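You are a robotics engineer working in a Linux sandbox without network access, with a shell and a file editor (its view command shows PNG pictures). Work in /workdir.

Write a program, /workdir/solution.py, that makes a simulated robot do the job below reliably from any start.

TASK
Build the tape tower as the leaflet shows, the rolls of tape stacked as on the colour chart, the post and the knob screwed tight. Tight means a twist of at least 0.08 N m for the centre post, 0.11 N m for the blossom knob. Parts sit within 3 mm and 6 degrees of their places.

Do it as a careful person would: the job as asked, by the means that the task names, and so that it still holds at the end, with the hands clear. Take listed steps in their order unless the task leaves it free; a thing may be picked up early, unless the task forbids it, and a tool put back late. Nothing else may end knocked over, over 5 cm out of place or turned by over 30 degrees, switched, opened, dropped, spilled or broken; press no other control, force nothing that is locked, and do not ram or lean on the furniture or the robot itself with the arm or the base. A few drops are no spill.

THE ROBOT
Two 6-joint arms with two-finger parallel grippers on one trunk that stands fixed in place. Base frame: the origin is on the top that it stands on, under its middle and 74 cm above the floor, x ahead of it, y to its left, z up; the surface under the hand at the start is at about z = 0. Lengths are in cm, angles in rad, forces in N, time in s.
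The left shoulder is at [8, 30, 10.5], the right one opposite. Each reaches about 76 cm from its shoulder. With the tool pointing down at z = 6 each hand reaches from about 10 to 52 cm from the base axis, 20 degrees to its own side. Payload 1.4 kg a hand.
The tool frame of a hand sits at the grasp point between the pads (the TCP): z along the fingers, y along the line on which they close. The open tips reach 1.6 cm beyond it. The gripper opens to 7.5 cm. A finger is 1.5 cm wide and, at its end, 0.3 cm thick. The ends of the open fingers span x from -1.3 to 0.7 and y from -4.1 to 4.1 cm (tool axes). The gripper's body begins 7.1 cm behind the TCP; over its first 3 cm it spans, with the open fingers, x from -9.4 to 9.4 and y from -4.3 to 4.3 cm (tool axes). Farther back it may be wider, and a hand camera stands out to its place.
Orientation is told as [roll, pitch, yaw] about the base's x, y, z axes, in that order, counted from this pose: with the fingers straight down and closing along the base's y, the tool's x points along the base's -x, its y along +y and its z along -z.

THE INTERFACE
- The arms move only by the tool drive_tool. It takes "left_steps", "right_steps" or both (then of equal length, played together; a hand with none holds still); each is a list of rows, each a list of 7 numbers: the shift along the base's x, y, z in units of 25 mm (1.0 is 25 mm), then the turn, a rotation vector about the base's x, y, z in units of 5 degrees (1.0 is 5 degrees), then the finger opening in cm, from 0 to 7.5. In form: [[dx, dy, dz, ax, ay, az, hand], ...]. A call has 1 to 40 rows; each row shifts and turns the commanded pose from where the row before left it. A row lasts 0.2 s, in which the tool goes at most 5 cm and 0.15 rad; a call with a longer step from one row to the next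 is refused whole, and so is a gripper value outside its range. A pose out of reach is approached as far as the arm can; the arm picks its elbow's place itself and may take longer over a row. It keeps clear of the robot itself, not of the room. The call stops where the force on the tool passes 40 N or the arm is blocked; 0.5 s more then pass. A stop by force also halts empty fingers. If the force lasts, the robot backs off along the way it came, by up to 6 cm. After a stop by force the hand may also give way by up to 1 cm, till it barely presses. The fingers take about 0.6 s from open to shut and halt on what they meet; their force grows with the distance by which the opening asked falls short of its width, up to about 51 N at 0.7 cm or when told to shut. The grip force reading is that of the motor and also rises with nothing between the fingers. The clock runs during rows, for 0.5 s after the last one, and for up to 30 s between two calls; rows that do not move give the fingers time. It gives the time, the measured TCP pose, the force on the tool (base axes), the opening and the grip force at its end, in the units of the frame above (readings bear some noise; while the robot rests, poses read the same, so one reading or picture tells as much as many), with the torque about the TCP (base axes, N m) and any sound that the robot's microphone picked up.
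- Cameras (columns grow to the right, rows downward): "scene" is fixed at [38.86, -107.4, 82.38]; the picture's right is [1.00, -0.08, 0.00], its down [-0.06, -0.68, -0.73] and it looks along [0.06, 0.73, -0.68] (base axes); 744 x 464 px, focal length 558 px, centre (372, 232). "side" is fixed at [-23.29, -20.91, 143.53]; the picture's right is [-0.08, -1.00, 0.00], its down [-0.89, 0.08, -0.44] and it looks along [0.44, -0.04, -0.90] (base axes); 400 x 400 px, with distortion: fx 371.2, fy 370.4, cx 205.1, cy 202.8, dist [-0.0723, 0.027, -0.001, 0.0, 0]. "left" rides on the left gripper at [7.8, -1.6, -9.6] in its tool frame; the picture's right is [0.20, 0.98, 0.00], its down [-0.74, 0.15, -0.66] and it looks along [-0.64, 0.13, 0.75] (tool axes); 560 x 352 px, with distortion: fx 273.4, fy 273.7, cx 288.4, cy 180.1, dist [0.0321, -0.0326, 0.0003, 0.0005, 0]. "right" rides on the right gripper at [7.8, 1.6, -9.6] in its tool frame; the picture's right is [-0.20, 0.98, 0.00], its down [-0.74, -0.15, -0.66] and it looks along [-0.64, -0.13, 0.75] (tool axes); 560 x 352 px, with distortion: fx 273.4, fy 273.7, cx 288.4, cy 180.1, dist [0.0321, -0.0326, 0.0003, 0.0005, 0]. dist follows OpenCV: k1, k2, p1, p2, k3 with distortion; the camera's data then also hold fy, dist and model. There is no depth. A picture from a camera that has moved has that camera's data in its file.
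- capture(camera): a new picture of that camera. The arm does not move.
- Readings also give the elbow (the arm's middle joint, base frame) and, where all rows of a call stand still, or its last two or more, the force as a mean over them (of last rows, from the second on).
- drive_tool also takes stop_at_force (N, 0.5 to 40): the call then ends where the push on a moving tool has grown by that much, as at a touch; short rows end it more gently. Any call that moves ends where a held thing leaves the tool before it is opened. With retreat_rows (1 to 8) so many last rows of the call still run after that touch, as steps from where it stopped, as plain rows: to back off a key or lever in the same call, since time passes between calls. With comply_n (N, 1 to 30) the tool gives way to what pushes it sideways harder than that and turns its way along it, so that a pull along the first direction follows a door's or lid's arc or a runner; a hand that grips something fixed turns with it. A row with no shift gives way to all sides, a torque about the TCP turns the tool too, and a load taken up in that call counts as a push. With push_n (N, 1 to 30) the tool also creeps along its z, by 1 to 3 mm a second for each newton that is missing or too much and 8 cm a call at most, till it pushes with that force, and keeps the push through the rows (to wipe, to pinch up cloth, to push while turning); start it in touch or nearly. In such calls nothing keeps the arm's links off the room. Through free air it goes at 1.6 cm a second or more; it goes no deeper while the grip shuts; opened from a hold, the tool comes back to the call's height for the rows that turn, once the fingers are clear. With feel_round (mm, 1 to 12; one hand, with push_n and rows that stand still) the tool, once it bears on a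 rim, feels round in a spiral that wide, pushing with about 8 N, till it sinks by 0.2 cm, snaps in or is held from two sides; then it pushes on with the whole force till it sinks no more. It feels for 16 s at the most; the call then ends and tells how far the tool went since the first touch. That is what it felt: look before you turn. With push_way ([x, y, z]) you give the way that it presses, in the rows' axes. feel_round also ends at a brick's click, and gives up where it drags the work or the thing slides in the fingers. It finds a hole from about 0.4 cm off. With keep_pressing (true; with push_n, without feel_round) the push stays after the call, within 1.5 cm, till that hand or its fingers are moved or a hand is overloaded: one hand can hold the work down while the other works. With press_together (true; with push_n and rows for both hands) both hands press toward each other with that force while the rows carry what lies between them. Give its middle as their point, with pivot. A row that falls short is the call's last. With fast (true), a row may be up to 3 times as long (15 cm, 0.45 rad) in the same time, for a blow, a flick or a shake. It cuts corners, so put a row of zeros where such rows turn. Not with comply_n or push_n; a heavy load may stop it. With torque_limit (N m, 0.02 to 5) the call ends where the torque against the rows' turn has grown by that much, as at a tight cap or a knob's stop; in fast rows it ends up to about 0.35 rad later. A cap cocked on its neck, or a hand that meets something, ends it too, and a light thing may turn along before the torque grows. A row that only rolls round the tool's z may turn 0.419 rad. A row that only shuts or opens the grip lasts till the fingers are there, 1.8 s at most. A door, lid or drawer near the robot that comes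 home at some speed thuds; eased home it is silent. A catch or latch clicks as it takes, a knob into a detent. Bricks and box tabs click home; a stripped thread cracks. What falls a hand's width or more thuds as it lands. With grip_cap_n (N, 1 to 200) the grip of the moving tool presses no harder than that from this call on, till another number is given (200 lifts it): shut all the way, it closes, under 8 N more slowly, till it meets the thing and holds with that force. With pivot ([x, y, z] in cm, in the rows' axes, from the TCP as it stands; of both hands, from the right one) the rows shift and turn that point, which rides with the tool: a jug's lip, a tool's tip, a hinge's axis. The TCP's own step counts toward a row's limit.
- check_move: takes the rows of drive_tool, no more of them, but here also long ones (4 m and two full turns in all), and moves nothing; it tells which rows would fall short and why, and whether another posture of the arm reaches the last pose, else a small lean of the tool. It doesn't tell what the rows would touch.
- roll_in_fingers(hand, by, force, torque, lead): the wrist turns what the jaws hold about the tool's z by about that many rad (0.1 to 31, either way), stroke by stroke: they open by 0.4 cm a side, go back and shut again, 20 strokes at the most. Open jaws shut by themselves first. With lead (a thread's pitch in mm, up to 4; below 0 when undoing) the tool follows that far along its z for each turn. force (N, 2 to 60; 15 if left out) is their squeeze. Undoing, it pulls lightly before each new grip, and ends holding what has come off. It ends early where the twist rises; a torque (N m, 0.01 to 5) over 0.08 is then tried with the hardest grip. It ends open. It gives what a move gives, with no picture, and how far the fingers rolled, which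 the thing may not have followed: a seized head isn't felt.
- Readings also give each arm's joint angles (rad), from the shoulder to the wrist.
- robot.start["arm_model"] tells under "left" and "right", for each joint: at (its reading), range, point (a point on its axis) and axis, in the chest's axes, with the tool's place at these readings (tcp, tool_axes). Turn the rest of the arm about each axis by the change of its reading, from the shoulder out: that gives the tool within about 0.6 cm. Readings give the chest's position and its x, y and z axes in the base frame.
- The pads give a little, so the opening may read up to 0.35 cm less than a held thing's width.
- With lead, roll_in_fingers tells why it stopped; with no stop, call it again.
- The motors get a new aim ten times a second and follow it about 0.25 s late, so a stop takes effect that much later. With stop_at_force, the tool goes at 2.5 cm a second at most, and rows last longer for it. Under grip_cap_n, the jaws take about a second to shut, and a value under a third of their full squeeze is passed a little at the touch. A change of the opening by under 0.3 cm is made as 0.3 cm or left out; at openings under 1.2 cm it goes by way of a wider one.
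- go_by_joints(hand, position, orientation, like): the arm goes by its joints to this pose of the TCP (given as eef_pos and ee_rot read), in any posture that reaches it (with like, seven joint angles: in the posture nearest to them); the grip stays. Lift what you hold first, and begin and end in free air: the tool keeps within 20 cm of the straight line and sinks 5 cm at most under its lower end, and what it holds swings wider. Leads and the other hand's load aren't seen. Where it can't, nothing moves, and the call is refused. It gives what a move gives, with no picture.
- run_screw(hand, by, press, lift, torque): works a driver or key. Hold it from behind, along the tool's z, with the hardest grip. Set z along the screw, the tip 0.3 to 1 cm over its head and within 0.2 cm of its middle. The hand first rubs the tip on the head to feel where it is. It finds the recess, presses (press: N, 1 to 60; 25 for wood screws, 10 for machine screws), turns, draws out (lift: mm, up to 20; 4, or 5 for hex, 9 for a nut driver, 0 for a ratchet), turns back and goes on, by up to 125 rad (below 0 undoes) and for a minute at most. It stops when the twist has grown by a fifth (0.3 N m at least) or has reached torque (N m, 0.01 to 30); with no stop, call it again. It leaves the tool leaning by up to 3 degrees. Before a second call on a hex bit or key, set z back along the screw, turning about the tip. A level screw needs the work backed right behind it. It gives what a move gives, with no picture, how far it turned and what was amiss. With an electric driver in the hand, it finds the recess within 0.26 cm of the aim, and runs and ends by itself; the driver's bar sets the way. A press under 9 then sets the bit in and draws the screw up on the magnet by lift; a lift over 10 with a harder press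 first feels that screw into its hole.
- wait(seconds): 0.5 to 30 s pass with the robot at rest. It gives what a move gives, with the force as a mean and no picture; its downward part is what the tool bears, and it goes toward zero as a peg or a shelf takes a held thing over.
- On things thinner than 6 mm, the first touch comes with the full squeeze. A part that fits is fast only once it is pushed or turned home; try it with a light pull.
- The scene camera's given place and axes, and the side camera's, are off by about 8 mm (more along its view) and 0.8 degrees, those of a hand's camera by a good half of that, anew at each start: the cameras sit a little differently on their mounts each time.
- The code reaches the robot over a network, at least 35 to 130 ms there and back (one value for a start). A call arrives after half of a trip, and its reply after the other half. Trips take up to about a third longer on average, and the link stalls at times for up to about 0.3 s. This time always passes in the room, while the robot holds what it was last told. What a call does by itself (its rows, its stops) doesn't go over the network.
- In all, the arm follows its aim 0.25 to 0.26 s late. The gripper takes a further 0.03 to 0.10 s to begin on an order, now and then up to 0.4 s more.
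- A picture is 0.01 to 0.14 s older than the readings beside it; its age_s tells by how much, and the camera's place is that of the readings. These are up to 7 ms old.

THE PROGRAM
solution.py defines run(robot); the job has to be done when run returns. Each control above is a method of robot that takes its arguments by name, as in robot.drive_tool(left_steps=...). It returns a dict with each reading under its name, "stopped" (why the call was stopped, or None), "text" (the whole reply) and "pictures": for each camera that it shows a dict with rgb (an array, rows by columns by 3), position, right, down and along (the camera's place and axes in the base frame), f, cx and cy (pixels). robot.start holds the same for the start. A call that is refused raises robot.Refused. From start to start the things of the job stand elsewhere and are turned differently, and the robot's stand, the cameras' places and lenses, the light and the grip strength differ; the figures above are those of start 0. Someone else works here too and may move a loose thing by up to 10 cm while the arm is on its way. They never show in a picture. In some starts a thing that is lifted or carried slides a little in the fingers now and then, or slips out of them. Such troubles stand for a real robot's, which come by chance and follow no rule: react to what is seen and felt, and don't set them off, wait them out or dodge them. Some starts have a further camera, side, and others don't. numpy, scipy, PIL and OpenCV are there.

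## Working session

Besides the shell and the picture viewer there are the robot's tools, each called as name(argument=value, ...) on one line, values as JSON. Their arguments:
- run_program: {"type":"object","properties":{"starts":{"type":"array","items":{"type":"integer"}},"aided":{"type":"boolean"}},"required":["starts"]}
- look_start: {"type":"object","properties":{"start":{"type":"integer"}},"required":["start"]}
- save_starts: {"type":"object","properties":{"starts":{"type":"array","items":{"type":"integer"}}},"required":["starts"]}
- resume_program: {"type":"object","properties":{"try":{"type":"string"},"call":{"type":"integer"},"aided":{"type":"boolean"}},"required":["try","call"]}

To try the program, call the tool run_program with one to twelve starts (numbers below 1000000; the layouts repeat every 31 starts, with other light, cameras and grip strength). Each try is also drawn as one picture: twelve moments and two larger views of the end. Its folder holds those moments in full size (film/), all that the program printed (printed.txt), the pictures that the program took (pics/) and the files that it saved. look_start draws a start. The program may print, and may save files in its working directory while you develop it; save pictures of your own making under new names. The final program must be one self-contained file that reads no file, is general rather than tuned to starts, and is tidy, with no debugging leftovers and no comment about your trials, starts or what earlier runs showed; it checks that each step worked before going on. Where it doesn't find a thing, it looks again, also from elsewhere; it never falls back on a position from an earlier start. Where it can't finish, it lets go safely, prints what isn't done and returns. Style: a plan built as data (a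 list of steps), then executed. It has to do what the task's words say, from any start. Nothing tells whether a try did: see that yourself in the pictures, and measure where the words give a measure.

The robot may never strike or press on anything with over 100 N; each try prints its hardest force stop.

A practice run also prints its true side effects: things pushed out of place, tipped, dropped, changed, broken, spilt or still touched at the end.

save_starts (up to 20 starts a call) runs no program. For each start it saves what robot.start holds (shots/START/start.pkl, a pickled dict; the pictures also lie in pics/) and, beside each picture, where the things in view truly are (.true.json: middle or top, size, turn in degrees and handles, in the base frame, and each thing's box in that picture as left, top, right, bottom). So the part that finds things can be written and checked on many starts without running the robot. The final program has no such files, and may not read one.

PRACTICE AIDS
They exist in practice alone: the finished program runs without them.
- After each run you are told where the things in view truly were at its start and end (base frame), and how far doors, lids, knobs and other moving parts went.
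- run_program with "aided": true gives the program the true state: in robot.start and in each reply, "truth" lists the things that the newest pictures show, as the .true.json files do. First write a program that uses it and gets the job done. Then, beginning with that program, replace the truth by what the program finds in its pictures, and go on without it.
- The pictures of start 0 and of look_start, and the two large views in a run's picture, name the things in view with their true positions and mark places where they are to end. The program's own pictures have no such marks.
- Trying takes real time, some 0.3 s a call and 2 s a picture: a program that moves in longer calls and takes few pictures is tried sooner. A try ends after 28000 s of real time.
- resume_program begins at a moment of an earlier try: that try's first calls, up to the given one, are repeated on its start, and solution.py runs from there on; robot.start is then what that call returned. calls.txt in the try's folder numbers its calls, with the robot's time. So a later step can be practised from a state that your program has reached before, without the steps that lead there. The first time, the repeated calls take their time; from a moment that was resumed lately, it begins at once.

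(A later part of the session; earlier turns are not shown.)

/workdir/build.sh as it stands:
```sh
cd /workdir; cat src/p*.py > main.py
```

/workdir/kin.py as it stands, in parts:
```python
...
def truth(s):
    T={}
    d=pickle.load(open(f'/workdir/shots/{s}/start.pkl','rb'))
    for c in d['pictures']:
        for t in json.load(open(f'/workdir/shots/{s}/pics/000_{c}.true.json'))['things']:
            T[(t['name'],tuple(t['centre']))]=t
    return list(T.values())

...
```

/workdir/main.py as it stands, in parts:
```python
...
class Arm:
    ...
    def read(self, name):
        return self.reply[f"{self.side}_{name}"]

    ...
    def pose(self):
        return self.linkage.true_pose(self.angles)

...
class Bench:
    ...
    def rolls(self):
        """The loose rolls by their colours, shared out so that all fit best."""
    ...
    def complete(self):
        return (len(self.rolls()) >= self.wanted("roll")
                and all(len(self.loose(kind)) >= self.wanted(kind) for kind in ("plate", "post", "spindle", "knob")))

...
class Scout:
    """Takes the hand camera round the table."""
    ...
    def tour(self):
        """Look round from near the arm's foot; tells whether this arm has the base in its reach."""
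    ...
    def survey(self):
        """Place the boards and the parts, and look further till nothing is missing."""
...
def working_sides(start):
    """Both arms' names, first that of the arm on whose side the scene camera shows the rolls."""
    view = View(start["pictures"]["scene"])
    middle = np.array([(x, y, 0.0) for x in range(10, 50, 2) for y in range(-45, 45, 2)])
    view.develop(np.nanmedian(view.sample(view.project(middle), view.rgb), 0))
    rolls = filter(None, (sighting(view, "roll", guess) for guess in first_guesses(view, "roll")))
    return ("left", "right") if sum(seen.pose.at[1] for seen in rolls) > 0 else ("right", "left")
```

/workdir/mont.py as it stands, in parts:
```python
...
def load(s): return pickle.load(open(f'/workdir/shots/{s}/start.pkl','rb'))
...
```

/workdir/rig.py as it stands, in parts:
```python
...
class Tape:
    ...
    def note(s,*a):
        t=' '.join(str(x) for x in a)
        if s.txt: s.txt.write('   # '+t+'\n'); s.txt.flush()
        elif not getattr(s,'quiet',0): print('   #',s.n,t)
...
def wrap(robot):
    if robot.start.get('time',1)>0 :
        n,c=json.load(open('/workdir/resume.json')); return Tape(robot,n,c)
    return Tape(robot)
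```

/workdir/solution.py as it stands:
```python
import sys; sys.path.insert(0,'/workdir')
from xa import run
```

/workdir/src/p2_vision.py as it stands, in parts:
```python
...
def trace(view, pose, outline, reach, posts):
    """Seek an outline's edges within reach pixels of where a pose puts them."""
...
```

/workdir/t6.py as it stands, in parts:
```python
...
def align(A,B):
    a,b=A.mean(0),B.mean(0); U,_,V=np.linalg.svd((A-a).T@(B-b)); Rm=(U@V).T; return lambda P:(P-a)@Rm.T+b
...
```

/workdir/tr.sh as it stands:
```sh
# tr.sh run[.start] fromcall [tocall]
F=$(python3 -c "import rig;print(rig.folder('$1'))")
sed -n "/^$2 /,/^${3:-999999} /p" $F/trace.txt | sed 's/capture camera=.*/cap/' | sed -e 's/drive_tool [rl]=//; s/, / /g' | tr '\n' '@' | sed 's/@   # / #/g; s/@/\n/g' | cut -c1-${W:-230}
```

View /workdir/start0/pics/000_scene.png

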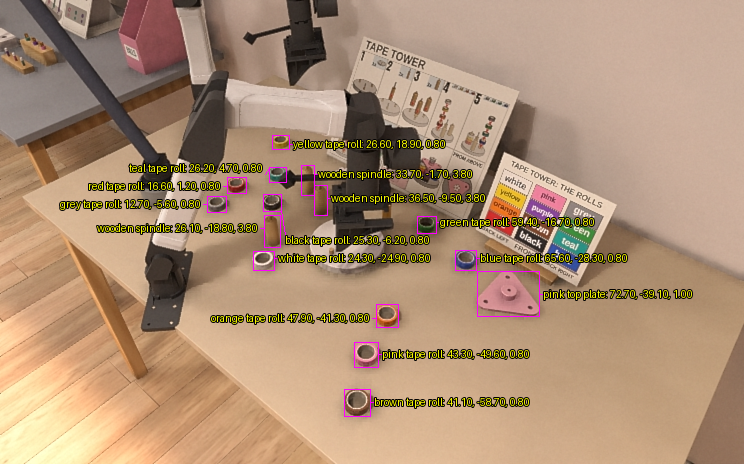

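```bash
cd /workdir && cat xp.py; cat mont.py | head -40; cat pics.py
```

```text
import sys; sys.path.insert(0,'/workdir')
from main import *
import rig,pickle
np.set_printoptions(precision=2,suppress=True,linewidth=200)
class X:
    def __init__(s,robot):
        s.r=robot if isinstance(robot,rig.Tape) else rig.wrap(robot); s.arm=Arm(s.r,'right'); s.eye=Eye(s.arm); s.note=s.r.note
        s.eye.offset,s.arm.linkage.errors=pickle.load(open('/workdir/e13.pkl','rb')); s.eye.table=[188,175,152]
    def P(s,at,tilt,roll=0,dyaw=0):
        return Pose(at,tool_axes(bearing(np.array(at)-s.arm.linkage.foot)+dyaw*DEG,tilt*DEG,roll*DEG))
    def go(s,pose,step=2.5,rest=0,**k):
        st=s.arm.glide(pose,step,rest,**k); s.err(pose); return st
    def err(s,pose,tag='err'):
        a,b=pose.to(s.arm.pose); s.note(tag,a,b/DEG)
    def settle(s,pose,n=3):
        for _ in range(n):
            a,b=s.arm.reading.to(s.arm.order(pose))
            if length(a)<0.04 and length(b)<0.2*DEG: break
            s.arm.drive([s.arm.aim.turned(b).shifted(a)]); s.err(pose,'settle')
    def see(s,outline,pose,spread,reaches=(12,8,4,2.5,2),view=None):
        view=view or s.eye.look(); f=fit([view],pose,outline,spread,reaches=reaches); s.note('see',f.pose.at,turn_vector(f.pose.axes)/DEG,round(f.share,2),f.count); s.view=view; return f.pose
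import sys,pickle,cv2,numpy as np
def load(s): return pickle.load(open(f'/workdir/shots/{s}/start.pkl','rb'))
def grid(ims,cols):
    h=max(i.shape[0] for i in ims); w=max(i.shape[1] for i in ims)
    rows=(len(ims)+cols-1)//cols
    G=np.zeros((rows*h,cols*w,3),np.uint8)
    for k,i in enumerate(ims):
        G[(k//cols)*h:(k//cols)*h+i.shape[0],(k%cols)*w:(k%cols)*w+i.shape[1]]=i
    return G
def save(n,rgb): cv2.imwrite('/workdir/v/'+n,np.ascontiguousarray(rgb[...,::-1]))
import sys,rig
from mont import *
# usage: pics.py run cols n1 n2 ... (negative: from the end among captures; a:b range of call numbers)
T=rig.read(rig.folder(sys.argv[1])+'/tape.pkl'); caps=[i for i,e in enumerate(T) if e[0]=='capture']
sel=[]
for a in sys.argv[3:]:
    if ':' in a: lo,hi=map(int,a.split(':')); sel+=[i for i in caps if lo<=i<=hi]
    else: sel.append(caps[int(a)] if int(a)<0 else int(a))
ims=[]
for i in sel:
    im=list(T[i][2]['pictures'].values())[0]['rgb'].copy()
    if im.shape[1]!=560: im=cv2.resize(im,(560,352),interpolation=cv2.INTER_AREA)
    cv2.putText(im,str(i),(4,16),0,0.6,(255,0,0),2); ims.append(im)
save('a.png',grid(ims,int(sys.argv[2])))
```

```bash
cd /workdir && sh build.sh && cat > xb.py <<'E'
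import sys; sys.path.insert(0,'/workdir')
from main import *
import rig,time,pickle,traceback
np.set_printoptions(precision=2,suppress=True,linewidth=200)
def run(robot):
    r=robot if isinstance(robot,rig.Tape) else rig.wrap(robot)
    t0=time.process_time()
    side=working_sides(r.start)[0]
    sc=Scout(r,side)
    ok=sc.tour(); r.note('tour',ok,time.process_time()-t0)
    if ok:
        sc.survey(); b=sc.bench
        r.note('survey',b.complete(),len(sc.eye.views),time.process_time()-t0,len(b.boards))
        pickle.dump(dict(side=side,parts=[(p.kind,p.pose.at,p.pose.yaw,p.tone,p.weight) for p in b.parts],tower=(b.tower.pose.at,b.tower.pose.yaw),boards=[(x.pose.at,x.pose.yaw,x.width,x.height,x.lean) for x in b.boards],stands=b.stands,errors=sc.arm.linkage.errors,offset=sc.eye.offset,rolls={c:b.parts.index(p) for c,p in b.rolls().items()}),open('survey.pkl','wb'))
    return sc
E
echo 'import sys; sys.path.insert(0,"/workdir")
from xb import run as _r
def run(robot): _r(robot)' > solution.py; cat solution.py
```

```text
import sys; sys.path.insert(0,"/workdir")
from xb import run as _r
def run(robot): _r(robot)
```

run_program(starts=[12,13])

```text
start 12: the program ran to its end; ended at 41 s after 23 calls; force stops 0; side effects: none; picture: runs/021_start12/film.png
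truly, at the start (base frame, cm): wooden spindle middle [23.7, -11.3, 3.8], turned 135.0 degrees; wooden spindle middle [17.2, -4.0, 3.8], turned -123.0 degrees; wooden spindle middle [1.7, -8.9, 3.8], turned -88.0 degrees; red tape roll middle [20.1, -19.7, 0.8], turned 120.0 degrees; orange tape roll middle [41.9, -35.9, 0.8], turned -37.0 degrees; yellow tape roll middle [41.6, -11.0, 0.8], turned -22.0 degrees; white tape roll middle [64.8, -49.6, 0.8], turned -68.0 degrees; blue tape roll middle [39.8, -43.7, 0.8], turned -165.0 degrees; teal tape roll middle [30.4, -37.2, 0.8], turned 161.0 degrees; green tape roll middle [48.7, -15.7, 0.8], turned 41.0 degrees; grey tape roll middle [32.6, 2.4, 0.8], turned 115.0 degrees; black tape roll middle [8.0, 10.5, 0.8], turned -21.0 degrees; brown tape roll middle [33.5, -48.0, 0.8], turned 168.0 degrees; purple tape roll middle [13.9, 3.2, 0.8], turned -60.0 degrees; pink tape roll middle [67.7, -41.2, 0.8], turned -166.0 degrees; pink top plate middle [59.1, -29.6, 1.0], turned 127.0 degrees
truly, at the end (base frame, cm): wooden spindle middle [23.7, -11.3, 3.8], turned 135.0 degrees; wooden spindle middle [17.2, -4.0, 3.8], turned -123.0 degrees; wooden spindle middle [1.7, -8.9, 3.8], turned -88.0 degrees; red tape roll middle [20.1, -19.7, 0.8], turned 120.0 degrees; orange tape roll middle [41.9, -35.9, 0.8], turned -37.0 degrees; yellow tape roll middle [41.6, -11.0, 0.8], turned -22.0 degrees; white tape roll middle [64.8, -49.6, 0.8], turned -68.0 degrees; blue tape roll middle [39.8, -43.7, 0.8], turned -165.0 degrees; teal tape roll middle [30.4, -37.2, 0.8], turned 161.0 degrees; green tape roll middle [48.7, -15.7, 0.8], turned 41.0 degrees; grey tape roll middle [32.6, 2.4, 0.8], turned 115.0 degrees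; black tape roll middle [8.0, 10.5, 0.8], turned -21.0 degrees; brown tape roll middle [33.5, -48.0, 0.8], turned 168.0 degrees; purple tape roll middle [13.9, 3.2, 0.8], turned -60.0 degrees; pink tape roll middle [67.7, -41.2, 0.8], turned -166.0 degrees; pink top plate middle [59.1, -29.6, 1.0], turned 127.0 degrees

start 13: the program ran to its end; ended at 40 s after 23 calls; force stops 0; side effects: none; picture: runs/021_start13/film.png
truly, at the start (base frame, cm): wooden spindle middle [54.6, -25.4, 3.8], turned -140.0 degrees; wooden spindle middle [58.5, -13.0, 3.8], turned -71.0 degrees; wooden spindle middle [39.9, -4.8, 3.8], turned 70.0 degrees; red tape roll middle [28.0, -15.5, 0.8], turned -92.0 degrees; orange tape roll middle [52.0, -37.2, 0.8], turned 137.0 degrees; yellow tape roll middle [25.5, -30.1, 0.8], turned -87.0 degrees; white tape roll middle [53.2, -8.3, 0.8], turned 108.0 degrees; blue tape roll middle [33.1, -43.6, 0.8], turned 55.0 degrees; teal tape roll middle [36.6, -9.9, 0.8], turned -119.0 degrees; green tape roll middle [73.3, -47.5, 0.8], turned -39.0 degrees; grey tape roll middle [18.5, -11.0, 0.8], turned 84.0 degrees; black tape roll middle [29.6, 8.4, 0.8], turned -7.0 degrees; brown tape roll middle [47.4, -52.5, 0.8], turned 86.0 degrees; purple tape roll middle [17.3, -21.6, 0.8], turned 38.0 degrees; pink tape roll middle [55.9, -47.7, 0.8], turned 153.0 degrees; pink top plate middle [65.9, -30.4, 1.0], turned 133.0 degrees
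truly, at the end (base frame, cm): wooden spindle middle [54.6, -25.4, 3.8], turned -140.0 degrees; wooden spindle middle [58.5, -13.0, 3.8], turned -71.0 degrees; wooden spindle middle [39.9, -4.8, 3.8], turned 70.0 degrees; red tape roll middle [28.0, -15.5, 0.8], turned -92.0 degrees; orange tape roll middle [52.0, -37.2, 0.8], turned 137.0 degrees; yellow tape roll middle [25.5, -30.1, 0.8], turned -87.0 degrees; white tape roll middle [53.2, -8.3, 0.8], turned 108.0 degrees; blue tape roll middle [33.1, -43.6, 0.8], turned 55.0 degrees; teal tape roll middle [36.6, -9.9, 0.8], turned -119.0 degrees; green tape roll middle [73.3, -47.5, 0.8], turned -39.0 degrees; grey tape roll middle [18.5, -11.0, 0.8], turned 84.0 degrees; black tape roll middle [29.6, 8.4, 0.8], turned -7.0 degrees; brown tape roll middle [47.4, -52.5, 0.8], turned 86.0 degrees; purple tape roll middle [17.3, -21.6, 0.8], turned 38.0 degrees; pink tape roll middle [55.9, -47.7, 0.8], turned 153.0 degrees; pink top plate middle [65.9, -30.4, 1.0], turned 133.0 degrees
```

```bash
cd /workdir && export OMP_NUM_THREADS=1 OPENBLAS_NUM_THREADS=1; cat > sv.py <<'E'
import sys,glob,pickle,numpy as np,re
from kin import truth
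from t6 import align
for f in sorted(glob.glob('runs/%03d_start*'%int(sys.argv[1])),key=lambda f:int(f.split('start')[1])):
    s=int(f.split('start')[1]); notes=[l.strip() for l in open(f+'/trace.txt') if '#' in l]
    try: d=pickle.load(open(f+'/survey.pkl','rb'))
    except Exception as e: print(s,'none',notes,open(f+'/printed.txt').read()[-400:]); continue
    T={t['name']:np.array(t['centre'][:2]) for t in truth(s%31)}
    cs=[c for c in d['rolls'] if c+' tape roll' in T]
    A=np.array([d['parts'][d['rolls'][c]][1][:2] for c in cs]); B=np.array([T[c+' tape roll'] for c in cs])
    e=np.linalg.norm(align(A,B)(A)-B,axis=1)
    kinds=[p[0] for p in d['parts']]
    print(s,d['side'][0],{k:kinds.count(k) for k in sorted(set(kinds))},'named',len(d['rolls']),'raw %.1f med %.2f max %.2f'%(np.linalg.norm(A-B,axis=1).max(),np.median(e),e.max()),re.sub(r'(\.\d)\d+',r'\1',notes[-1]))
E
python3 sv.py 21; sh tr.sh 21.13 1 | cut -c1-150 | head -30
```

```text
12 r {'knob': 1, 'plate': 1, 'post': 1, 'roll': 12, 'spindle': 3} named 12 raw 1.6 med 0.13 max 0.35 # survey True 12 16.7 3
13 r {'knob': 1, 'plate': 1, 'post': 1, 'roll': 12, 'spindle': 3} named 12 raw 1.2 med 0.17 max 0.42 # survey True 12 14.8 3
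1 n16 d[0.0 -0.0 3.0] r[-4.4 -7.8 -68.5] w7.5 -> t4.4 [18.7 -62.76 14.92] F[1.7 -5.4 2.1] T[-0.02 0.06 0.06] w7.51/0.0
2 n11 d[-5.13 12.15 0.0] r[8.7 -0.7 -55.9] w7.5 -> t7.2 [13.58 -50.81 15.01] F[1.3 -2.8 1.8] T[-0.01 0.03 0.02] w7.51/0.1
3 cap
4 n11 d[1.77 0.73 2.0] r[-5.5 0.3 59.9] w7.5 -> t10.0 [15.34 -49.87 16.79] F[-1.8 1.2 -2.5] T[-0.05 -0.03 0.04] w7.51/0.0
5 cap
6 n13 d[10.36 6.17 -3.0] r[6.1 -0.5 -74.9] w7.5 -> t13.3 [25.77 -43.84 14.08] F[0.7 0.5 0.2] T[0.0 -0.02 0.02] w7.51/0.2
7 cap
8 n19 d[-1.0 2.11 3.0] r[-6.2 -1.4 107.9] w7.5 -> t17.7 [24.64 -41.71 17.09] F[-3.5 2.8 -3.5] T[0.03 0.05 -0.07] w7.51/0.0
9 cap
10 n7 d[6.95 7.14 -3.0] r[-8.3 -6.8 -32.7] w7.5 -> t19.8 [31.5 -34.46 14.04] F[-4.2 -0.9 -2.9] T[0.08 -0.07 0.12] w7.51/0.0
11 cap
12 n21 d[0.39 4.51 0.0] r[8.5 -1.0 119.8] w7.5 -> t24.7 [31.97 -30.14 14.1] F[1.4 0.2 0.8] T[-0.06 0.06 -0.05] w7.51/0.0
13 cap
14 n9 d[-1.38 4.34 6.0] r[-0.7 -0.5 -45.0] w7.5 -> t27.1 [30.57 -25.68 20.06] F[0.7 -0.5 -0.3] T[0.0 -0.01 0.06] w7.51/0.1
15 cap
16 n5 d[-5.96 7.32 -3.0] r[-3.5 9.3 22.0] w7.5 -> t28.8 [24.72 -18.26 17.13] F[0.2 0.2 0.7] T[0.03 -0.02 0.03] w7.51/0.1
17 cap
18 n19 d[1.0 2.11 -3.0] r[-6.6 1.1 107.9] w7.5 -> t33.2 [25.68 -16.27 14.06] F[1.3 1.5 0.4] T[-0.01 0.02 -0.06] w7.51/0.0
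19 cap
20 n13 d[-11.21 4.36 3.0] r[6.1 0.7 -74.9] w7.5 -> t36.5 [14.47 -11.84 16.88] F[0.7 0.8 0.8] T[0.0 -0.02 0.03] w7.51/0.0
21 cap
22 n12 d[-1.95 -0.27 -2.0] r[-5.4 -0.4 64.9] w7.5 -> t39.5 [12.47 -11.98 15.13] F[0.2 1.9 2.1] T[0.0 0.01 -0.01] w7.51/0.1
23 cap #tour True 7.284385905 #survey True 12 14.856685146 3
```

run_program(starts=[14,15,16,17,18,19,20,21,22,23,24,25])

```text
start 14: the program ran to its end; ended at 62 s after 25 calls; force stops 0; side effects: none; picture: runs/022_start14/film.png
truly, at the start (base frame, cm): wooden spindle middle [34.4, 5.4, 3.8], turned -70.0 degrees; wooden spindle middle [59.2, -26.0, 3.8], turned -133.0 degrees; wooden spindle middle [23.4, -6.3, 3.8], turned -85.0 degrees; red tape roll middle [46.3, -4.0, 0.8], turned 0.0 degrees; orange tape roll middle [48.7, -51.5, 0.8], turned 34.0 degrees; yellow tape roll middle [30.3, -11.3, 0.8], turned 13.0 degrees; white tape roll middle [27.5, -25.4, 0.8], turned -31.0 degrees; blue tape roll middle [31.9, -36.6, 0.8], turned -14.0 degrees; teal tape roll middle [68.0, -24.0, 0.8], turned -46.0 degrees; green tape roll middle [57.3, -36.7, 0.8], turned 171.0 degrees; grey tape roll middle [17.6, -33.0, 0.8], turned 18.0 degrees; black tape roll middle [30.6, 17.0, 0.8], turned 171.0 degrees; brown tape roll middle [59.3, -48.9, 0.8], turned -9.0 degrees; purple tape roll middle [19.3, 8.0, 0.8], turned 93.0 degrees; pink tape roll middle [36.8, -6.6, 0.8], turned 114.0 degrees; pink top plate middle [72.0, -38.6, 1.0], turned 129.0 degrees
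truly, at the end (base frame, cm): wooden spindle middle [34.4, 5.4, 3.8], turned -70.0 degrees; wooden spindle middle [59.2, -26.0, 3.8], turned -133.0 degrees; wooden spindle middle [23.4, -6.3, 3.8], turned -85.0 degrees; red tape roll middle [46.3, -4.0, 0.8], turned 0.0 degrees; orange tape roll middle [48.7, -51.5, 0.8], turned 34.0 degrees; yellow tape roll middle [30.3, -11.3, 0.8], turned 13.0 degrees; white tape roll middle [27.5, -25.4, 0.8], turned -31.0 degrees; blue tape roll middle [31.9, -36.6, 0.8], turned -14.0 degrees; teal tape roll middle [68.0, -24.0, 0.8], turned -46.0 degrees; green tape roll middle [57.3, -36.7, 0.8], turned 171.0 degrees; grey tape roll middle [17.6, -33.0, 0.8], turned 18.0 degrees; black tape roll middle [30.6, 17.0, 0.8], turned 171.0 degrees; brown tape roll middle [59.3, -48.9, 0.8], turned -9.0 degrees; purple tape roll middle [19.3, 8.0, 0.8], turned 93.0 degrees; pink tape roll middle [36.8, -6.6, 0.8], turned 114.0 degrees; pink top plate middle [72.0, -38.6, 1.0], turned 129.0 degrees

start 15: the program ran to its end; ended at 40 s after 23 calls; force stops 0; side effects: none; picture: runs/022_start15/film.png
truly, at the start (base frame, cm): wooden spindle middle [22.0, -7.7, 3.8], turned -6.0 degrees; wooden spindle middle [12.4, 8.7, 3.8], turned -127.0 degrees; wooden spindle middle [30.7, -15.7, 3.8], turned -15.0 degrees; red tape roll middle [17.0, -26.1, 0.8], turned 36.0 degrees; orange tape roll middle [33.1, -61.2, 0.8], turned -37.0 degrees; yellow tape roll middle [14.1, -1.9, 0.8], turned 90.0 degrees; white tape roll middle [32.3, -48.7, 0.8], turned -34.0 degrees; blue tape roll middle [51.3, -29.8, 0.8], turned -94.0 degrees; teal tape roll middle [48.6, -19.4, 0.8], turned -116.0 degrees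; green tape roll middle [49.4, -43.0, 0.8], turned 146.0 degrees; grey tape roll middle [39.2, -15.5, 0.8], turned 68.0 degrees; black tape roll middle [17.8, -42.6, 0.8], turned -142.0 degrees; brown tape roll middle [57.7, -52.5, 0.8], turned -97.0 degrees; purple tape roll middle [-2.9, -11.1, 0.8], turned -141.0 degrees; pink tape roll middle [26.6, -55.3, 0.8], turned -13.0 degrees; pink top plate middle [61.2, -36.7, 1.0], turned 127.0 degrees
truly, at the end (base frame, cm): wooden spindle middle [22.0, -7.7, 3.8], turned -6.0 degrees; wooden spindle middle [12.4, 8.7, 3.8], turned -127.0 degrees; wooden spindle middle [30.7, -15.7, 3.8], turned -15.0 degrees; red tape roll middle [17.0, -26.1, 0.8], turned 36.0 degrees; orange tape roll middle [33.1, -61.2, 0.8], turned -37.0 degrees; yellow tape roll middle [14.1, -1.9, 0.8], turned 90.0 degrees; white tape roll middle [32.3, -48.7, 0.8], turned -34.0 degrees; blue tape roll middle [51.3, -29.8, 0.8], turned -94.0 degrees; teal tape roll middle [48.6, -19.4, 0.8], turned -116.0 degrees; green tape roll middle [49.4, -43.0, 0.8], turned 146.0 degrees; grey tape roll middle [39.2, -15.5, 0.8], turned 68.0 degrees; black tape roll middle [17.8, -42.6, 0.8], turned -142.0 degrees; brown tape roll middle [57.7, -52.5, 0.8], turned -97.0 degrees; purple tape roll middle [-2.9, -11.1, 0.8], turned -141.0 degrees; pink tape roll middle [26.6, -55.3, 0.8], turned -13.0 degrees; pink top plate middle [61.2, -36.7, 1.0], turned 127.0 degrees

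start 16: the program ran to its end; ended at 67 s after 27 calls; force stops 0; side effects: none; picture: runs/022_start16/film.png
truly, at the start (base frame, cm): wooden spindle middle [42.6, -1.2, 3.8], turned 144.0 degrees; wooden spindle middle [38.5, 5.6, 3.8], turned 123.0 degrees; wooden spindle middle [37.6, 14.4, 3.8], turned 90.0 degrees; red tape roll middle [15.2, 4.1, 0.8], turned -67.0 degrees; orange tape roll middle [29.2, -59.1, 0.8], turned 120.0 degrees; yellow tape roll middle [10.9, -4.7, 0.8], turned 156.0 degrees; white tape roll middle [45.9, -30.2, 0.8], turned -44.0 degrees; blue tape roll middle [15.2, -27.0, 0.8], turned 144.0 degrees; teal tape roll middle [34.8, -3.4, 0.8], turned 86.0 degrees; green tape roll middle [19.8, -54.4, 0.8], turned 65.0 degrees; grey tape roll middle [43.4, -7.2, 0.8], turned -103.0 degrees; black tape roll middle [45.6, 9.1, 0.8], turned -178.0 degrees; brown tape roll middle [24.7, -6.4, 0.8], turned -43.0 degrees; purple tape roll middle [44.9, -19.6, 0.8], turned -132.0 degrees; pink tape roll middle [22.4, -40.5, 0.8], turned -111.0 degrees; pink top plate middle [41.4, -45.2, 1.0], turned 97.0 degrees
truly, at the end (base frame, cm): wooden spindle middle [42.6, -1.2, 3.8], turned 144.0 degrees; wooden spindle middle [38.5, 5.6, 3.8], turned 123.0 degrees; wooden spindle middle [37.6, 14.4, 3.8], turned 90.0 degrees; red tape roll middle [15.2, 4.1, 0.8], turned -67.0 degrees; orange tape roll middle [29.2, -59.1, 0.8], turned 120.0 degrees; yellow tape roll middle [10.9, -4.7, 0.8], turned 156.0 degrees; white tape roll middle [45.9, -30.2, 0.8], turned -44.0 degrees; blue tape roll middle [15.2, -27.0, 0.8], turned 144.0 degrees; teal tape roll middle [34.8, -3.4, 0.8], turned 86.0 degrees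; green tape roll middle [19.8, -54.4, 0.8], turned 65.0 degrees; grey tape roll middle [43.4, -7.2, 0.8], turned -103.0 degrees; black tape roll middle [45.6, 9.1, 0.8], turned -178.0 degrees; brown tape roll middle [24.7, -6.4, 0.8], turned -43.0 degrees; purple tape roll middle [44.9, -19.6, 0.8], turned -132.0 degrees; pink tape roll middle [22.4, -40.5, 0.8], turned -111.0 degrees; pink top plate middle [41.4, -45.2, 1.0], turned 97.0 degrees

start 17: the program ran to its end; ended at 41 s after 23 calls; force stops 0; side effects: none; picture: runs/022_start17/film.png
truly, at the start (base frame, cm): wooden spindle middle [47.6, 63.0, 3.8], turned 87.0 degrees; wooden spindle middle [3.7, 48.4, 3.8], turned -28.0 degrees; wooden spindle middle [30.4, 54.5, 3.8], turned 84.0 degrees; red tape roll middle [32.7, 45.9, 0.8], turned -120.0 degrees; orange tape roll middle [41.3, 25.3, 0.8], turned -40.0 degrees; yellow tape roll middle [15.2, 25.2, 0.8], turned -7.0 degrees; white tape roll middle [24.5, 10.7, 0.8], turned 37.0 degrees; blue tape roll middle [22.9, 47.8, 0.8], turned -110.0 degrees; teal tape roll middle [43.4, 36.8, 0.8], turned 93.0 degrees; green tape roll middle [19.3, 0.2, 0.8], turned 99.0 degrees; grey tape roll middle [21.9, 68.9, 0.8], turned 24.0 degrees; black tape roll middle [17.0, 57.8, 0.8], turned 118.0 degrees; brown tape roll middle [13.0, 15.7, 0.8], turned -38.0 degrees; purple tape roll middle [38.1, 54.9, 0.8], turned -31.0 degrees; pink tape roll middle [44.9, 10.5, 0.8], turned -112.0 degrees; pink top plate middle [41.6, -1.5, 1.0], turned -79.0 degrees
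truly, at the end (base frame, cm): wooden spindle middle [47.6, 63.0, 3.8], turned 87.0 degrees; wooden spindle middle [3.7, 48.4, 3.8], turned -28.0 degrees; wooden spindle middle [30.4, 54.5, 3.8], turned 84.0 degrees; red tape roll middle [32.7, 45.9, 0.8], turned -120.0 degrees; orange tape roll middle [41.3, 25.3, 0.8], turned -40.0 degrees; yellow tape roll middle [15.2, 25.2, 0.8], turned -7.0 degrees; white tape roll middle [24.5, 10.7, 0.8], turned 37.0 degrees; blue tape roll middle [22.9, 47.8, 0.8], turned -110.0 degrees; teal tape roll middle [43.4, 36.8, 0.8], turned 93.0 degrees; green tape roll middle [19.3, 0.2, 0.8], turned 99.0 degrees; grey tape roll middle [21.9, 68.9, 0.8], turned 24.0 degrees; black tape roll middle [17.0, 57.8, 0.8], turned 118.0 degrees; brown tape roll middle [13.0, 15.7, 0.8], turned -38.0 degrees; purple tape roll middle [38.1, 54.9, 0.8], turned -31.0 degrees; pink tape roll middle [44.9, 10.5, 0.8], turned -112.0 degrees; pink top plate middle [41.6, -1.5, 1.0], turned -79.0 degrees

start 18: the program ran to its end; ended at 75 s after 31 calls; force stops 0; side effects: none; picture: runs/022_start18/film.png
truly, at the start (base frame, cm): wooden spindle middle [64.4, 26.9, 3.8], turned -119.0 degrees; wooden spindle middle [44.4, 35.4, 3.8], turned -36.0 degrees; wooden spindle middle [72.0, 35.5, 3.8], turned 101.0 degrees; red tape roll middle [63.5, 39.4, 0.8], turned -50.0 degrees; orange tape roll middle [49.7, 7.5, 0.8], turned -144.0 degrees; yellow tape roll middle [82.4, 35.0, 0.8], turned 162.0 degrees; white tape roll middle [54.2, 28.1, 0.8], turned 22.0 degrees; blue tape roll middle [27.9, 39.0, 0.8], turned -150.0 degrees; teal tape roll middle [45.9, 43.5, 0.8], turned 52.0 degrees; green tape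 roll middle [18.3, 24.4, 0.8], turned -2.0 degrees; grey tape roll middle [63.1, 54.1, 0.8], turned -93.0 degrees; black tape roll middle [59.4, 20.8, 0.8], turned -116.0 degrees; brown tape roll middle [20.9, 10.9, 0.8], turned -129.0 degrees; purple tape roll middle [33.3, 48.2, 0.8], turned -1.0 degrees; pink tape roll middle [31.8, -7.8, 0.8], turned 55.0 degrees; pink top plate middle [23.3, -1.4, 1.0], turned 45.0 degrees
truly, at the end (base frame, cm): wooden spindle middle [64.4, 26.9, 3.8], turned -119.0 degrees; wooden spindle middle [44.4, 35.4, 3.8], turned -36.0 degrees; wooden spindle middle [72.0, 35.5, 3.8], turned 101.0 degrees; red tape roll middle [63.5, 39.4, 0.8], turned -50.0 degrees; orange tape roll middle [49.7, 7.5, 0.8], turned -144.0 degrees; yellow tape roll middle [82.4, 35.0, 0.8], turned 162.0 degrees; white tape roll middle [54.2, 28.1, 0.8], turned 22.0 degrees; blue tape roll middle [27.9, 39.0, 0.8], turned -150.0 degrees; teal tape roll middle [45.9, 43.5, 0.8], turned 52.0 degrees; green tape roll middle [18.3, 24.4, 0.8], turned -2.0 degrees; grey tape roll middle [63.1, 54.1, 0.8], turned -93.0 degrees; black tape roll middle [59.4, 20.8, 0.8], turned -116.0 degrees; brown tape roll middle [20.9, 10.9, 0.8], turned -129.0 degrees; purple tape roll middle [33.3, 48.2, 0.8], turned -1.0 degrees; pink tape roll middle [31.8, -7.8, 0.8], turned 55.0 degrees; pink top plate middle [23.3, -1.4, 1.0], turned 45.0 degrees

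start 19: the program ran to its end; ended at 40 s after 23 calls; force stops 0; side effects: none; picture: runs/022_start19/film.png
truly, at the start (base frame, cm): wooden spindle middle [44.7, -14.9, 3.8], turned 26.0 degrees; wooden spindle middle [29.0, -7.1, 3.8], turned 75.0 degrees; wooden spindle middle [18.8, 2.5, 3.8], turned -38.0 degrees; red tape roll middle [13.4, -9.6, 0.8], turned 140.0 degrees; orange tape roll middle [28.2, -61.2, 0.8], turned 68.0 degrees; yellow tape roll middle [32.8, -1.6, 0.8], turned 65.0 degrees; white tape roll middle [27.9, -41.5, 0.8], turned -69.0 degrees; blue tape roll middle [40.6, -59.9, 0.8], turned 1.0 degrees; teal tape roll middle [47.1, -23.6, 0.8], turned -65.0 degrees; green tape roll middle [49.5, -47.9, 0.8], turned -179.0 degrees; grey tape roll middle [18.2, -35.0, 0.8], turned -47.0 degrees; black tape roll middle [31.7, -14.3, 0.8], turned 71.0 degrees; brown tape roll middle [40.8, -48.8, 0.8], turned -134.0 degrees; purple tape roll middle [21.1, -8.4, 0.8], turned 131.0 degrees; pink tape roll middle [57.1, -57.9, 0.8], turned 134.0 degrees; pink top plate middle [57.8, -37.1, 1.0], turned 146.0 degrees
truly, at the end (base frame, cm): wooden spindle middle [44.7, -14.9, 3.8], turned 26.0 degrees; wooden spindle middle [29.0, -7.1, 3.8], turned 75.0 degrees; wooden spindle middle [18.8, 2.5, 3.8], turned -38.0 degrees; red tape roll middle [13.4, -9.6, 0.8], turned 140.0 degrees; orange tape roll middle [28.2, -61.2, 0.8], turned 68.0 degrees; yellow tape roll middle [32.8, -1.6, 0.8], turned 65.0 degrees; white tape roll middle [27.9, -41.5, 0.8], turned -69.0 degrees; blue tape roll middle [40.6, -59.9, 0.8], turned 1.0 degrees; teal tape roll middle [47.1, -23.6, 0.8], turned -65.0 degrees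; green tape roll middle [49.5, -47.9, 0.8], turned -179.0 degrees; grey tape roll middle [18.2, -35.0, 0.8], turned -47.0 degrees; black tape roll middle [31.7, -14.3, 0.8], turned 71.0 degrees; brown tape roll middle [40.8, -48.8, 0.8], turned -134.0 degrees; purple tape roll middle [21.1, -8.4, 0.8], turned 131.0 degrees; pink tape roll middle [57.1, -57.9, 0.8], turned 134.0 degrees; pink top plate middle [57.8, -37.1, 1.0], turned 146.0 degrees

start 20: the program ran to its end; ended at 61 s after 25 calls; force stops 0; side effects: none; picture: runs/022_start20/film.png
truly, at the start (base frame, cm): wooden spindle middle [28.1, 9.6, 3.8], turned -61.0 degrees; wooden spindle middle [61.1, -18.8, 3.8], turned 131.0 degrees; wooden spindle middle [30.9, -11.9, 3.8], turned 159.0 degrees; red tape roll middle [32.9, -35.3, 0.8], turned -145.0 degrees; orange tape roll middle [65.7, -33.6, 0.8], turned 48.0 degrees; yellow tape roll middle [24.6, -18.2, 0.8], turned -19.0 degrees; white tape roll middle [59.9, -26.9, 0.8], turned 169.0 degrees; blue tape roll middle [54.2, -11.2, 0.8], turned -62.0 degrees; teal tape roll middle [21.8, -30.5, 0.8], turned -68.0 degrees; green tape roll middle [52.7, -36.7, 0.8], turned 37.0 degrees; grey tape roll middle [37.4, -2.1, 0.8], turned 76.0 degrees; black tape roll middle [19.3, -10.2, 0.8], turned 135.0 degrees; brown tape roll middle [41.4, -54.7, 0.8], turned 170.0 degrees; purple tape roll middle [25.8, -5.0, 0.8], turned -121.0 degrees; pink tape roll middle [26.2, -38.4, 0.8], turned -25.0 degrees; pink top plate middle [73.7, -44.5, 1.0], turned 65.0 degrees
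truly, at the end (base frame, cm): wooden spindle middle [28.1, 9.6, 3.8], turned -61.0 degrees; wooden spindle middle [61.1, -18.8, 3.8], turned 131.0 degrees; wooden spindle middle [30.9, -11.9, 3.8], turned 159.0 degrees; red tape roll middle [32.9, -35.3, 0.8], turned -145.0 degrees; orange tape roll middle [65.7, -33.6, 0.8], turned 48.0 degrees; yellow tape roll middle [24.6, -18.2, 0.8], turned -19.0 degrees; white tape roll middle [59.9, -26.9, 0.8], turned 169.0 degrees; blue tape roll middle [54.2, -11.2, 0.8], turned -62.0 degrees; teal tape roll middle [21.8, -30.5, 0.8], turned -68.0 degrees; green tape roll middle [52.7, -36.7, 0.8], turned 37.0 degrees; grey tape roll middle [37.4, -2.1, 0.8], turned 76.0 degrees; black tape roll middle [19.3, -10.2, 0.8], turned 135.0 degrees; brown tape roll middle [41.4, -54.7, 0.8], turned 170.0 degrees; purple tape roll middle [25.8, -5.0, 0.8], turned -121.0 degrees; pink tape roll middle [26.2, -38.4, 0.8], turned -25.0 degrees; pink top plate middle [73.7, -44.5, 1.0], turned 65.0 degrees

start 21: the program ran to its end; ended at 40 s after 23 calls; force stops 0; side effects: none; picture: runs/022_start21/film.png
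truly, at the start (base frame, cm): wooden spindle middle [43.8, -1.0, 3.8], turned -178.0 degrees; wooden spindle middle [30.6, 36.8, 3.8], turned 124.0 degrees; wooden spindle middle [46.4, 43.1, 3.8], turned 2.0 degrees; red tape roll middle [23.6, 52.2, 0.8], turned -140.0 degrees; orange tape roll middle [40.0, 5.1, 0.8], turned 89.0 degrees; yellow tape roll middle [22.8, 43.8, 0.8], turned -170.0 degrees; white tape roll middle [27.9, -5.1, 0.8], turned -93.0 degrees; blue tape roll middle [15.8, 13.1, 0.8], turned 155.0 degrees; teal tape roll middle [37.5, 38.2, 0.8], turned 161.0 degrees; green tape roll middle [22.9, -20.9, 0.8], turned 81.0 degrees; grey tape roll middle [42.4, 30.8, 0.8], turned 165.0 degrees; black tape roll middle [43.4, 14.6, 0.8], turned 102.0 degrees; brown tape roll middle [15.5, 5.4, 0.8], turned -67.0 degrees; purple tape roll middle [16.2, 25.1, 0.8], turned 47.0 degrees; pink tape roll middle [8.5, 2.8, 0.8], turned -81.0 degrees; pink top plate middle [40.6, -14.9, 1.0], turned 110.0 degrees
truly, at the end (base frame, cm): wooden spindle middle [43.8, -1.0, 3.8], turned -178.0 degrees; wooden spindle middle [30.6, 36.8, 3.8], turned 124.0 degrees; wooden spindle middle [46.4, 43.1, 3.8], turned 2.0 degrees; red tape roll middle [23.6, 52.2, 0.8], turned -140.0 degrees; orange tape roll middle [40.0, 5.1, 0.8], turned 89.0 degrees; yellow tape roll middle [22.8, 43.8, 0.8], turned -170.0 degrees; white tape roll middle [27.9, -5.1, 0.8], turned -93.0 degrees; blue tape roll middle [15.8, 13.1, 0.8], turned 155.0 degrees; teal tape roll middle [37.5, 38.2, 0.8], turned 161.0 degrees; green tape roll middle [22.9, -20.9, 0.8], turned 81.0 degrees; black tape roll middle [43.4, 14.6, 0.8], turned 102.0 degrees; brown tape roll middle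 [15.5, 5.4, 0.8], turned -67.0 degrees; purple tape roll middle [16.2, 25.1, 0.8], turned 47.0 degrees; pink tape roll middle [8.5, 2.8, 0.8], turned -81.0 degrees; pink top plate middle [40.6, -14.9, 1.0], turned 110.0 degrees; centre post middle [26.8, 4.8, 4.9], turned -71.0 degrees

start 22: the program ran to its end; ended at 62 s after 25 calls; force stops 0; side effects: none; picture: runs/022_start22/film.png
truly, at the start (base frame, cm): wooden spindle middle [27.2, -34.0, 3.8], turned -141.0 degrees; wooden spindle middle [31.2, -10.5, 3.8], turned -99.0 degrees; wooden spindle middle [29.6, -4.1, 3.8], turned 2.0 degrees; red tape roll middle [22.3, -24.8, 0.8], turned -103.0 degrees; orange tape roll middle [53.1, -14.8, 0.8], turned 27.0 degrees; yellow tape roll middle [27.9, -17.6, 0.8], turned 113.0 degrees; white tape roll middle [58.0, -50.5, 0.8], turned -13.0 degrees; blue tape roll middle [50.8, -37.5, 0.8], turned 142.0 degrees; teal tape roll middle [17.0, 9.6, 0.8], turned -23.0 degrees; green tape roll middle [62.1, -31.0, 0.8], turned 149.0 degrees; grey tape roll middle [13.3, 1.6, 0.8], turned -17.0 degrees; black tape roll middle [28.1, 2.4, 0.8], turned -135.0 degrees; brown tape roll middle [65.5, -20.0, 0.8], turned -47.0 degrees; purple tape roll middle [23.1, -8.1, 0.8], turned -178.0 degrees; pink tape roll middle [44.3, -40.5, 0.8], turned 81.0 degrees; pink top plate middle [68.6, -44.6, 1.0], turned 137.0 degrees
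truly, at the end (base frame, cm): wooden spindle middle [27.2, -34.0, 3.8], turned -141.0 degrees; wooden spindle middle [31.2, -10.5, 3.8], turned -99.0 degrees; wooden spindle middle [29.6, -4.1, 3.8], turned 2.0 degrees; red tape roll middle [22.3, -24.8, 0.8], turned -103.0 degrees; orange tape roll middle [53.1, -14.8, 0.8], turned 27.0 degrees; yellow tape roll middle [27.9, -17.6, 0.8], turned 113.0 degrees; white tape roll middle [58.0, -50.5, 0.8], turned -13.0 degrees; blue tape roll middle [50.8, -37.5, 0.8], turned 142.0 degrees; teal tape roll middle [17.0, 9.6, 0.8], turned -23.0 degrees; green tape roll middle [62.1, -31.0, 0.8], turned 149.0 degrees; grey tape roll middle [13.3, 1.6, 0.8], turned -17.0 degrees; black tape roll middle [28.1, 2.4, 0.8], turned -135.0 degrees; brown tape roll middle [65.5, -20.0, 0.8], turned -47.0 degrees; purple tape roll middle [23.1, -8.1, 0.8], turned -178.0 degrees; pink tape roll middle [44.3, -40.5, 0.8], turned 81.0 degrees; pink top plate middle [68.6, -44.6, 1.0], turned 137.0 degrees

start 23: the program ran to its end; ended at 39 s after 23 calls; force stops 0; side effects: none; picture: runs/022_start23/film.png
truly, at the start (base frame, cm): wooden spindle middle [48.1, 33.9, 3.8], turned -149.0 degrees; wooden spindle middle [45.0, 4.3, 3.8], turned 167.0 degrees; wooden spindle middle [39.3, 47.5, 3.8], turned 45.0 degrees; red tape roll middle [48.4, 47.6, 0.8], turned 76.0 degrees; orange tape roll middle [11.5, -4.4, 0.8], turned -127.0 degrees; yellow tape roll middle [28.5, 29.2, 0.8], turned 180.0 degrees; white tape roll middle [6.1, -9.5, 0.8], turned -134.0 degrees; blue tape roll middle [21.9, 8.7, 0.8], turned 147.0 degrees; teal tape roll middle [57.3, 27.0, 0.8], turned 50.0 degrees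; green tape roll middle [1.4, 13.7, 0.8], turned 79.0 degrees; grey tape roll middle [59.2, 17.1, 0.8], turned 68.0 degrees; black tape roll middle [36.3, 39.6, 0.8], turned 7.0 degrees; brown tape roll middle [7.7, 6.8, 0.8], turned -28.0 degrees; purple tape roll middle [37.9, -2.2, 0.8], turned -137.0 degrees; pink tape roll middle [17.0, 13.0, 0.8], turned 114.0 degrees; pink top plate middle [26.2, -12.4, 1.0], turned 147.0 degrees
truly, at the end (base frame, cm): wooden spindle middle [48.1, 33.9, 3.8], turned -149.0 degrees; wooden spindle middle [45.0, 4.3, 3.8], turned 167.0 degrees; wooden spindle middle [39.3, 47.5, 3.8], turned 45.0 degrees; red tape roll middle [48.4, 47.6, 0.8], turned 76.0 degrees; orange tape roll middle [11.5, -4.4, 0.8], turned -127.0 degrees; yellow tape roll middle [28.5, 29.2, 0.8], turned 180.0 degrees; white tape roll middle [6.1, -9.5, 0.8], turned -134.0 degrees; blue tape roll middle [21.9, 8.7, 0.8], turned 147.0 degrees; teal tape roll middle [57.3, 27.0, 0.8], turned 50.0 degrees; green tape roll middle [1.4, 13.7, 0.8], turned 79.0 degrees; grey tape roll middle [59.2, 17.1, 0.8], turned 68.0 degrees; black tape roll middle [36.3, 39.6, 0.8], turned 7.0 degrees; brown tape roll middle [7.7, 6.8, 0.8], turned -28.0 degrees; purple tape roll middle [37.9, -2.2, 0.8], turned -137.0 degrees; pink tape roll middle [17.0, 13.0, 0.8], turned 114.0 degrees; pink top plate middle [26.2, -12.4, 1.0], turned 147.0 degrees

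start 24: the program ran to its end; ended at 62 s after 25 calls; force stops 0; side effects: none; picture: runs/022_start24/film.png
truly, at the start (base frame, cm): wooden spindle middle [37.4, 32.1, 3.8], turned -107.0 degrees; wooden spindle middle [36.1, 45.5, 3.8], turned -115.0 degrees; wooden spindle middle [27.1, -7.7, 3.8], turned 33.0 degrees; red tape roll middle [11.6, 18.9, 0.8], turned 52.0 degrees; orange tape roll middle [38.1, -7.6, 0.8], turned 75.0 degrees; yellow tape roll middle [44.6, 25.8, 0.8], turned 154.0 degrees; white tape roll middle [29.7, 23.3, 0.8], turned -174.0 degrees; blue tape roll middle [12.9, -2.3, 0.8], turned 150.0 degrees; teal tape roll middle [41.3, 13.9, 0.8], turned 9.0 degrees; green tape roll middle [5.8, 6.8, 0.8], turned -167.0 degrees; grey tape roll middle [56.0, 16.1, 0.8], turned 59.0 degrees; black tape roll middle [60.5, 24.8, 0.8], turned -40.0 degrees; brown tape roll middle [7.8, -16.9, 0.8], turned 27.0 degrees; purple tape roll middle [45.6, 39.4, 0.8], turned 162.0 degrees; pink tape roll middle [18.6, 17.2, 0.8], turned -136.0 degrees; pink top plate middle [19.9, -20.4, 1.0], turned 47.0 degrees
truly, at the end (base frame, cm): wooden spindle middle [37.4, 32.1, 3.8], turned -107.0 degrees; wooden spindle middle [36.1, 45.5, 3.8], turned -115.0 degrees; wooden spindle middle [27.1, -7.7, 3.8], turned 33.0 degrees; red tape roll middle [11.6, 18.9, 0.8], turned 52.0 degrees; orange tape roll middle [38.1, -7.6, 0.8], turned 75.0 degrees; yellow tape roll middle [44.6, 25.8, 0.8], turned 154.0 degrees; white tape roll middle [29.7, 23.3, 0.8], turned -174.0 degrees; blue tape roll middle [12.9, -2.3, 0.8], turned 150.0 degrees; teal tape roll middle [41.3, 13.9, 0.8], turned 9.0 degrees; green tape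 roll middle [5.8, 6.8, 0.8], turned -167.0 degrees; grey tape roll middle [56.0, 16.1, 0.8], turned 59.0 degrees; brown tape roll middle [7.8, -16.9, 0.8], turned 27.0 degrees; purple tape roll middle [45.6, 39.4, 0.8], turned 162.0 degrees; pink tape roll middle [18.6, 17.2, 0.8], turned -136.0 degrees; pink top plate middle [19.9, -20.4, 1.0], turned 47.0 degrees; centre post middle [17.3, -8.1, 4.9], turned -139.0 degrees

start 25: the program ran to its end; ended at 40 s after 23 calls; force stops 0; side effects: none; picture: runs/022_start25/film.png
truly, at the start (base frame, cm): wooden spindle middle [31.9, 12.9, 3.8], turned -47.0 degrees; wooden spindle middle [23.4, -17.3, 3.8], turned -114.0 degrees; wooden spindle middle [52.0, -15.8, 3.8], turned 119.0 degrees; red tape roll middle [27.0, -10.0, 0.8], turned 148.0 degrees; orange tape roll middle [30.4, -15.8, 0.8], turned 127.0 degrees; yellow tape roll middle [14.4, -11.0, 0.8], turned -15.0 degrees; white tape roll middle [45.2, -6.4, 0.8], turned 87.0 degrees; blue tape roll middle [60.7, -18.0, 0.8], turned 132.0 degrees; teal tape roll middle [13.7, -0.1, 0.8], turned 60.0 degrees; green tape roll middle [68.2, -51.6, 0.8], turned 17.0 degrees; grey tape roll middle [24.6, -28.9, 0.8], turned 157.0 degrees; black tape roll middle [40.7, 0.1, 0.8], turned 92.0 degrees; brown tape roll middle [41.1, -37.9, 0.8], turned 36.0 degrees; purple tape roll middle [36.5, -9.1, 0.8], turned -87.0 degrees; pink tape roll middle [49.2, -55.9, 0.8], turned -27.0 degrees; pink top plate middle [68.0, -30.7, 1.0], turned 141.0 degrees
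truly, at the end (base frame, cm): wooden spindle middle [31.9, 12.9, 3.8], turned -47.0 degrees; wooden spindle middle [23.4, -17.3, 3.8], turned -114.0 degrees; wooden spindle middle [52.0, -15.8, 3.8], turned 119.0 degrees; red tape roll middle [27.0, -10.0, 0.8], turned 148.0 degrees; orange tape roll middle [30.4, -15.8, 0.8], turned 127.0 degrees; yellow tape roll middle [14.4, -11.0, 0.8], turned -15.0 degrees; white tape roll middle [45.2, -6.4, 0.8], turned 87.0 degrees; blue tape roll middle [60.7, -18.0, 0.8], turned 132.0 degrees; teal tape roll middle [13.7, -0.1, 0.8], turned 60.0 degrees; green tape roll middle [68.2, -51.6, 0.8], turned 17.0 degrees; grey tape roll middle [24.6, -28.9, 0.8], turned 157.0 degrees; black tape roll middle [40.7, 0.1, 0.8], turned 92.0 degrees; brown tape roll middle [41.1, -37.9, 0.8], turned 36.0 degrees; purple tape roll middle [36.5, -9.1, 0.8], turned -87.0 degrees; pink tape roll middle [49.2, -55.9, 0.8], turned -27.0 degrees; pink top plate middle [68.0, -30.7, 1.0], turned 141.0 degrees
```

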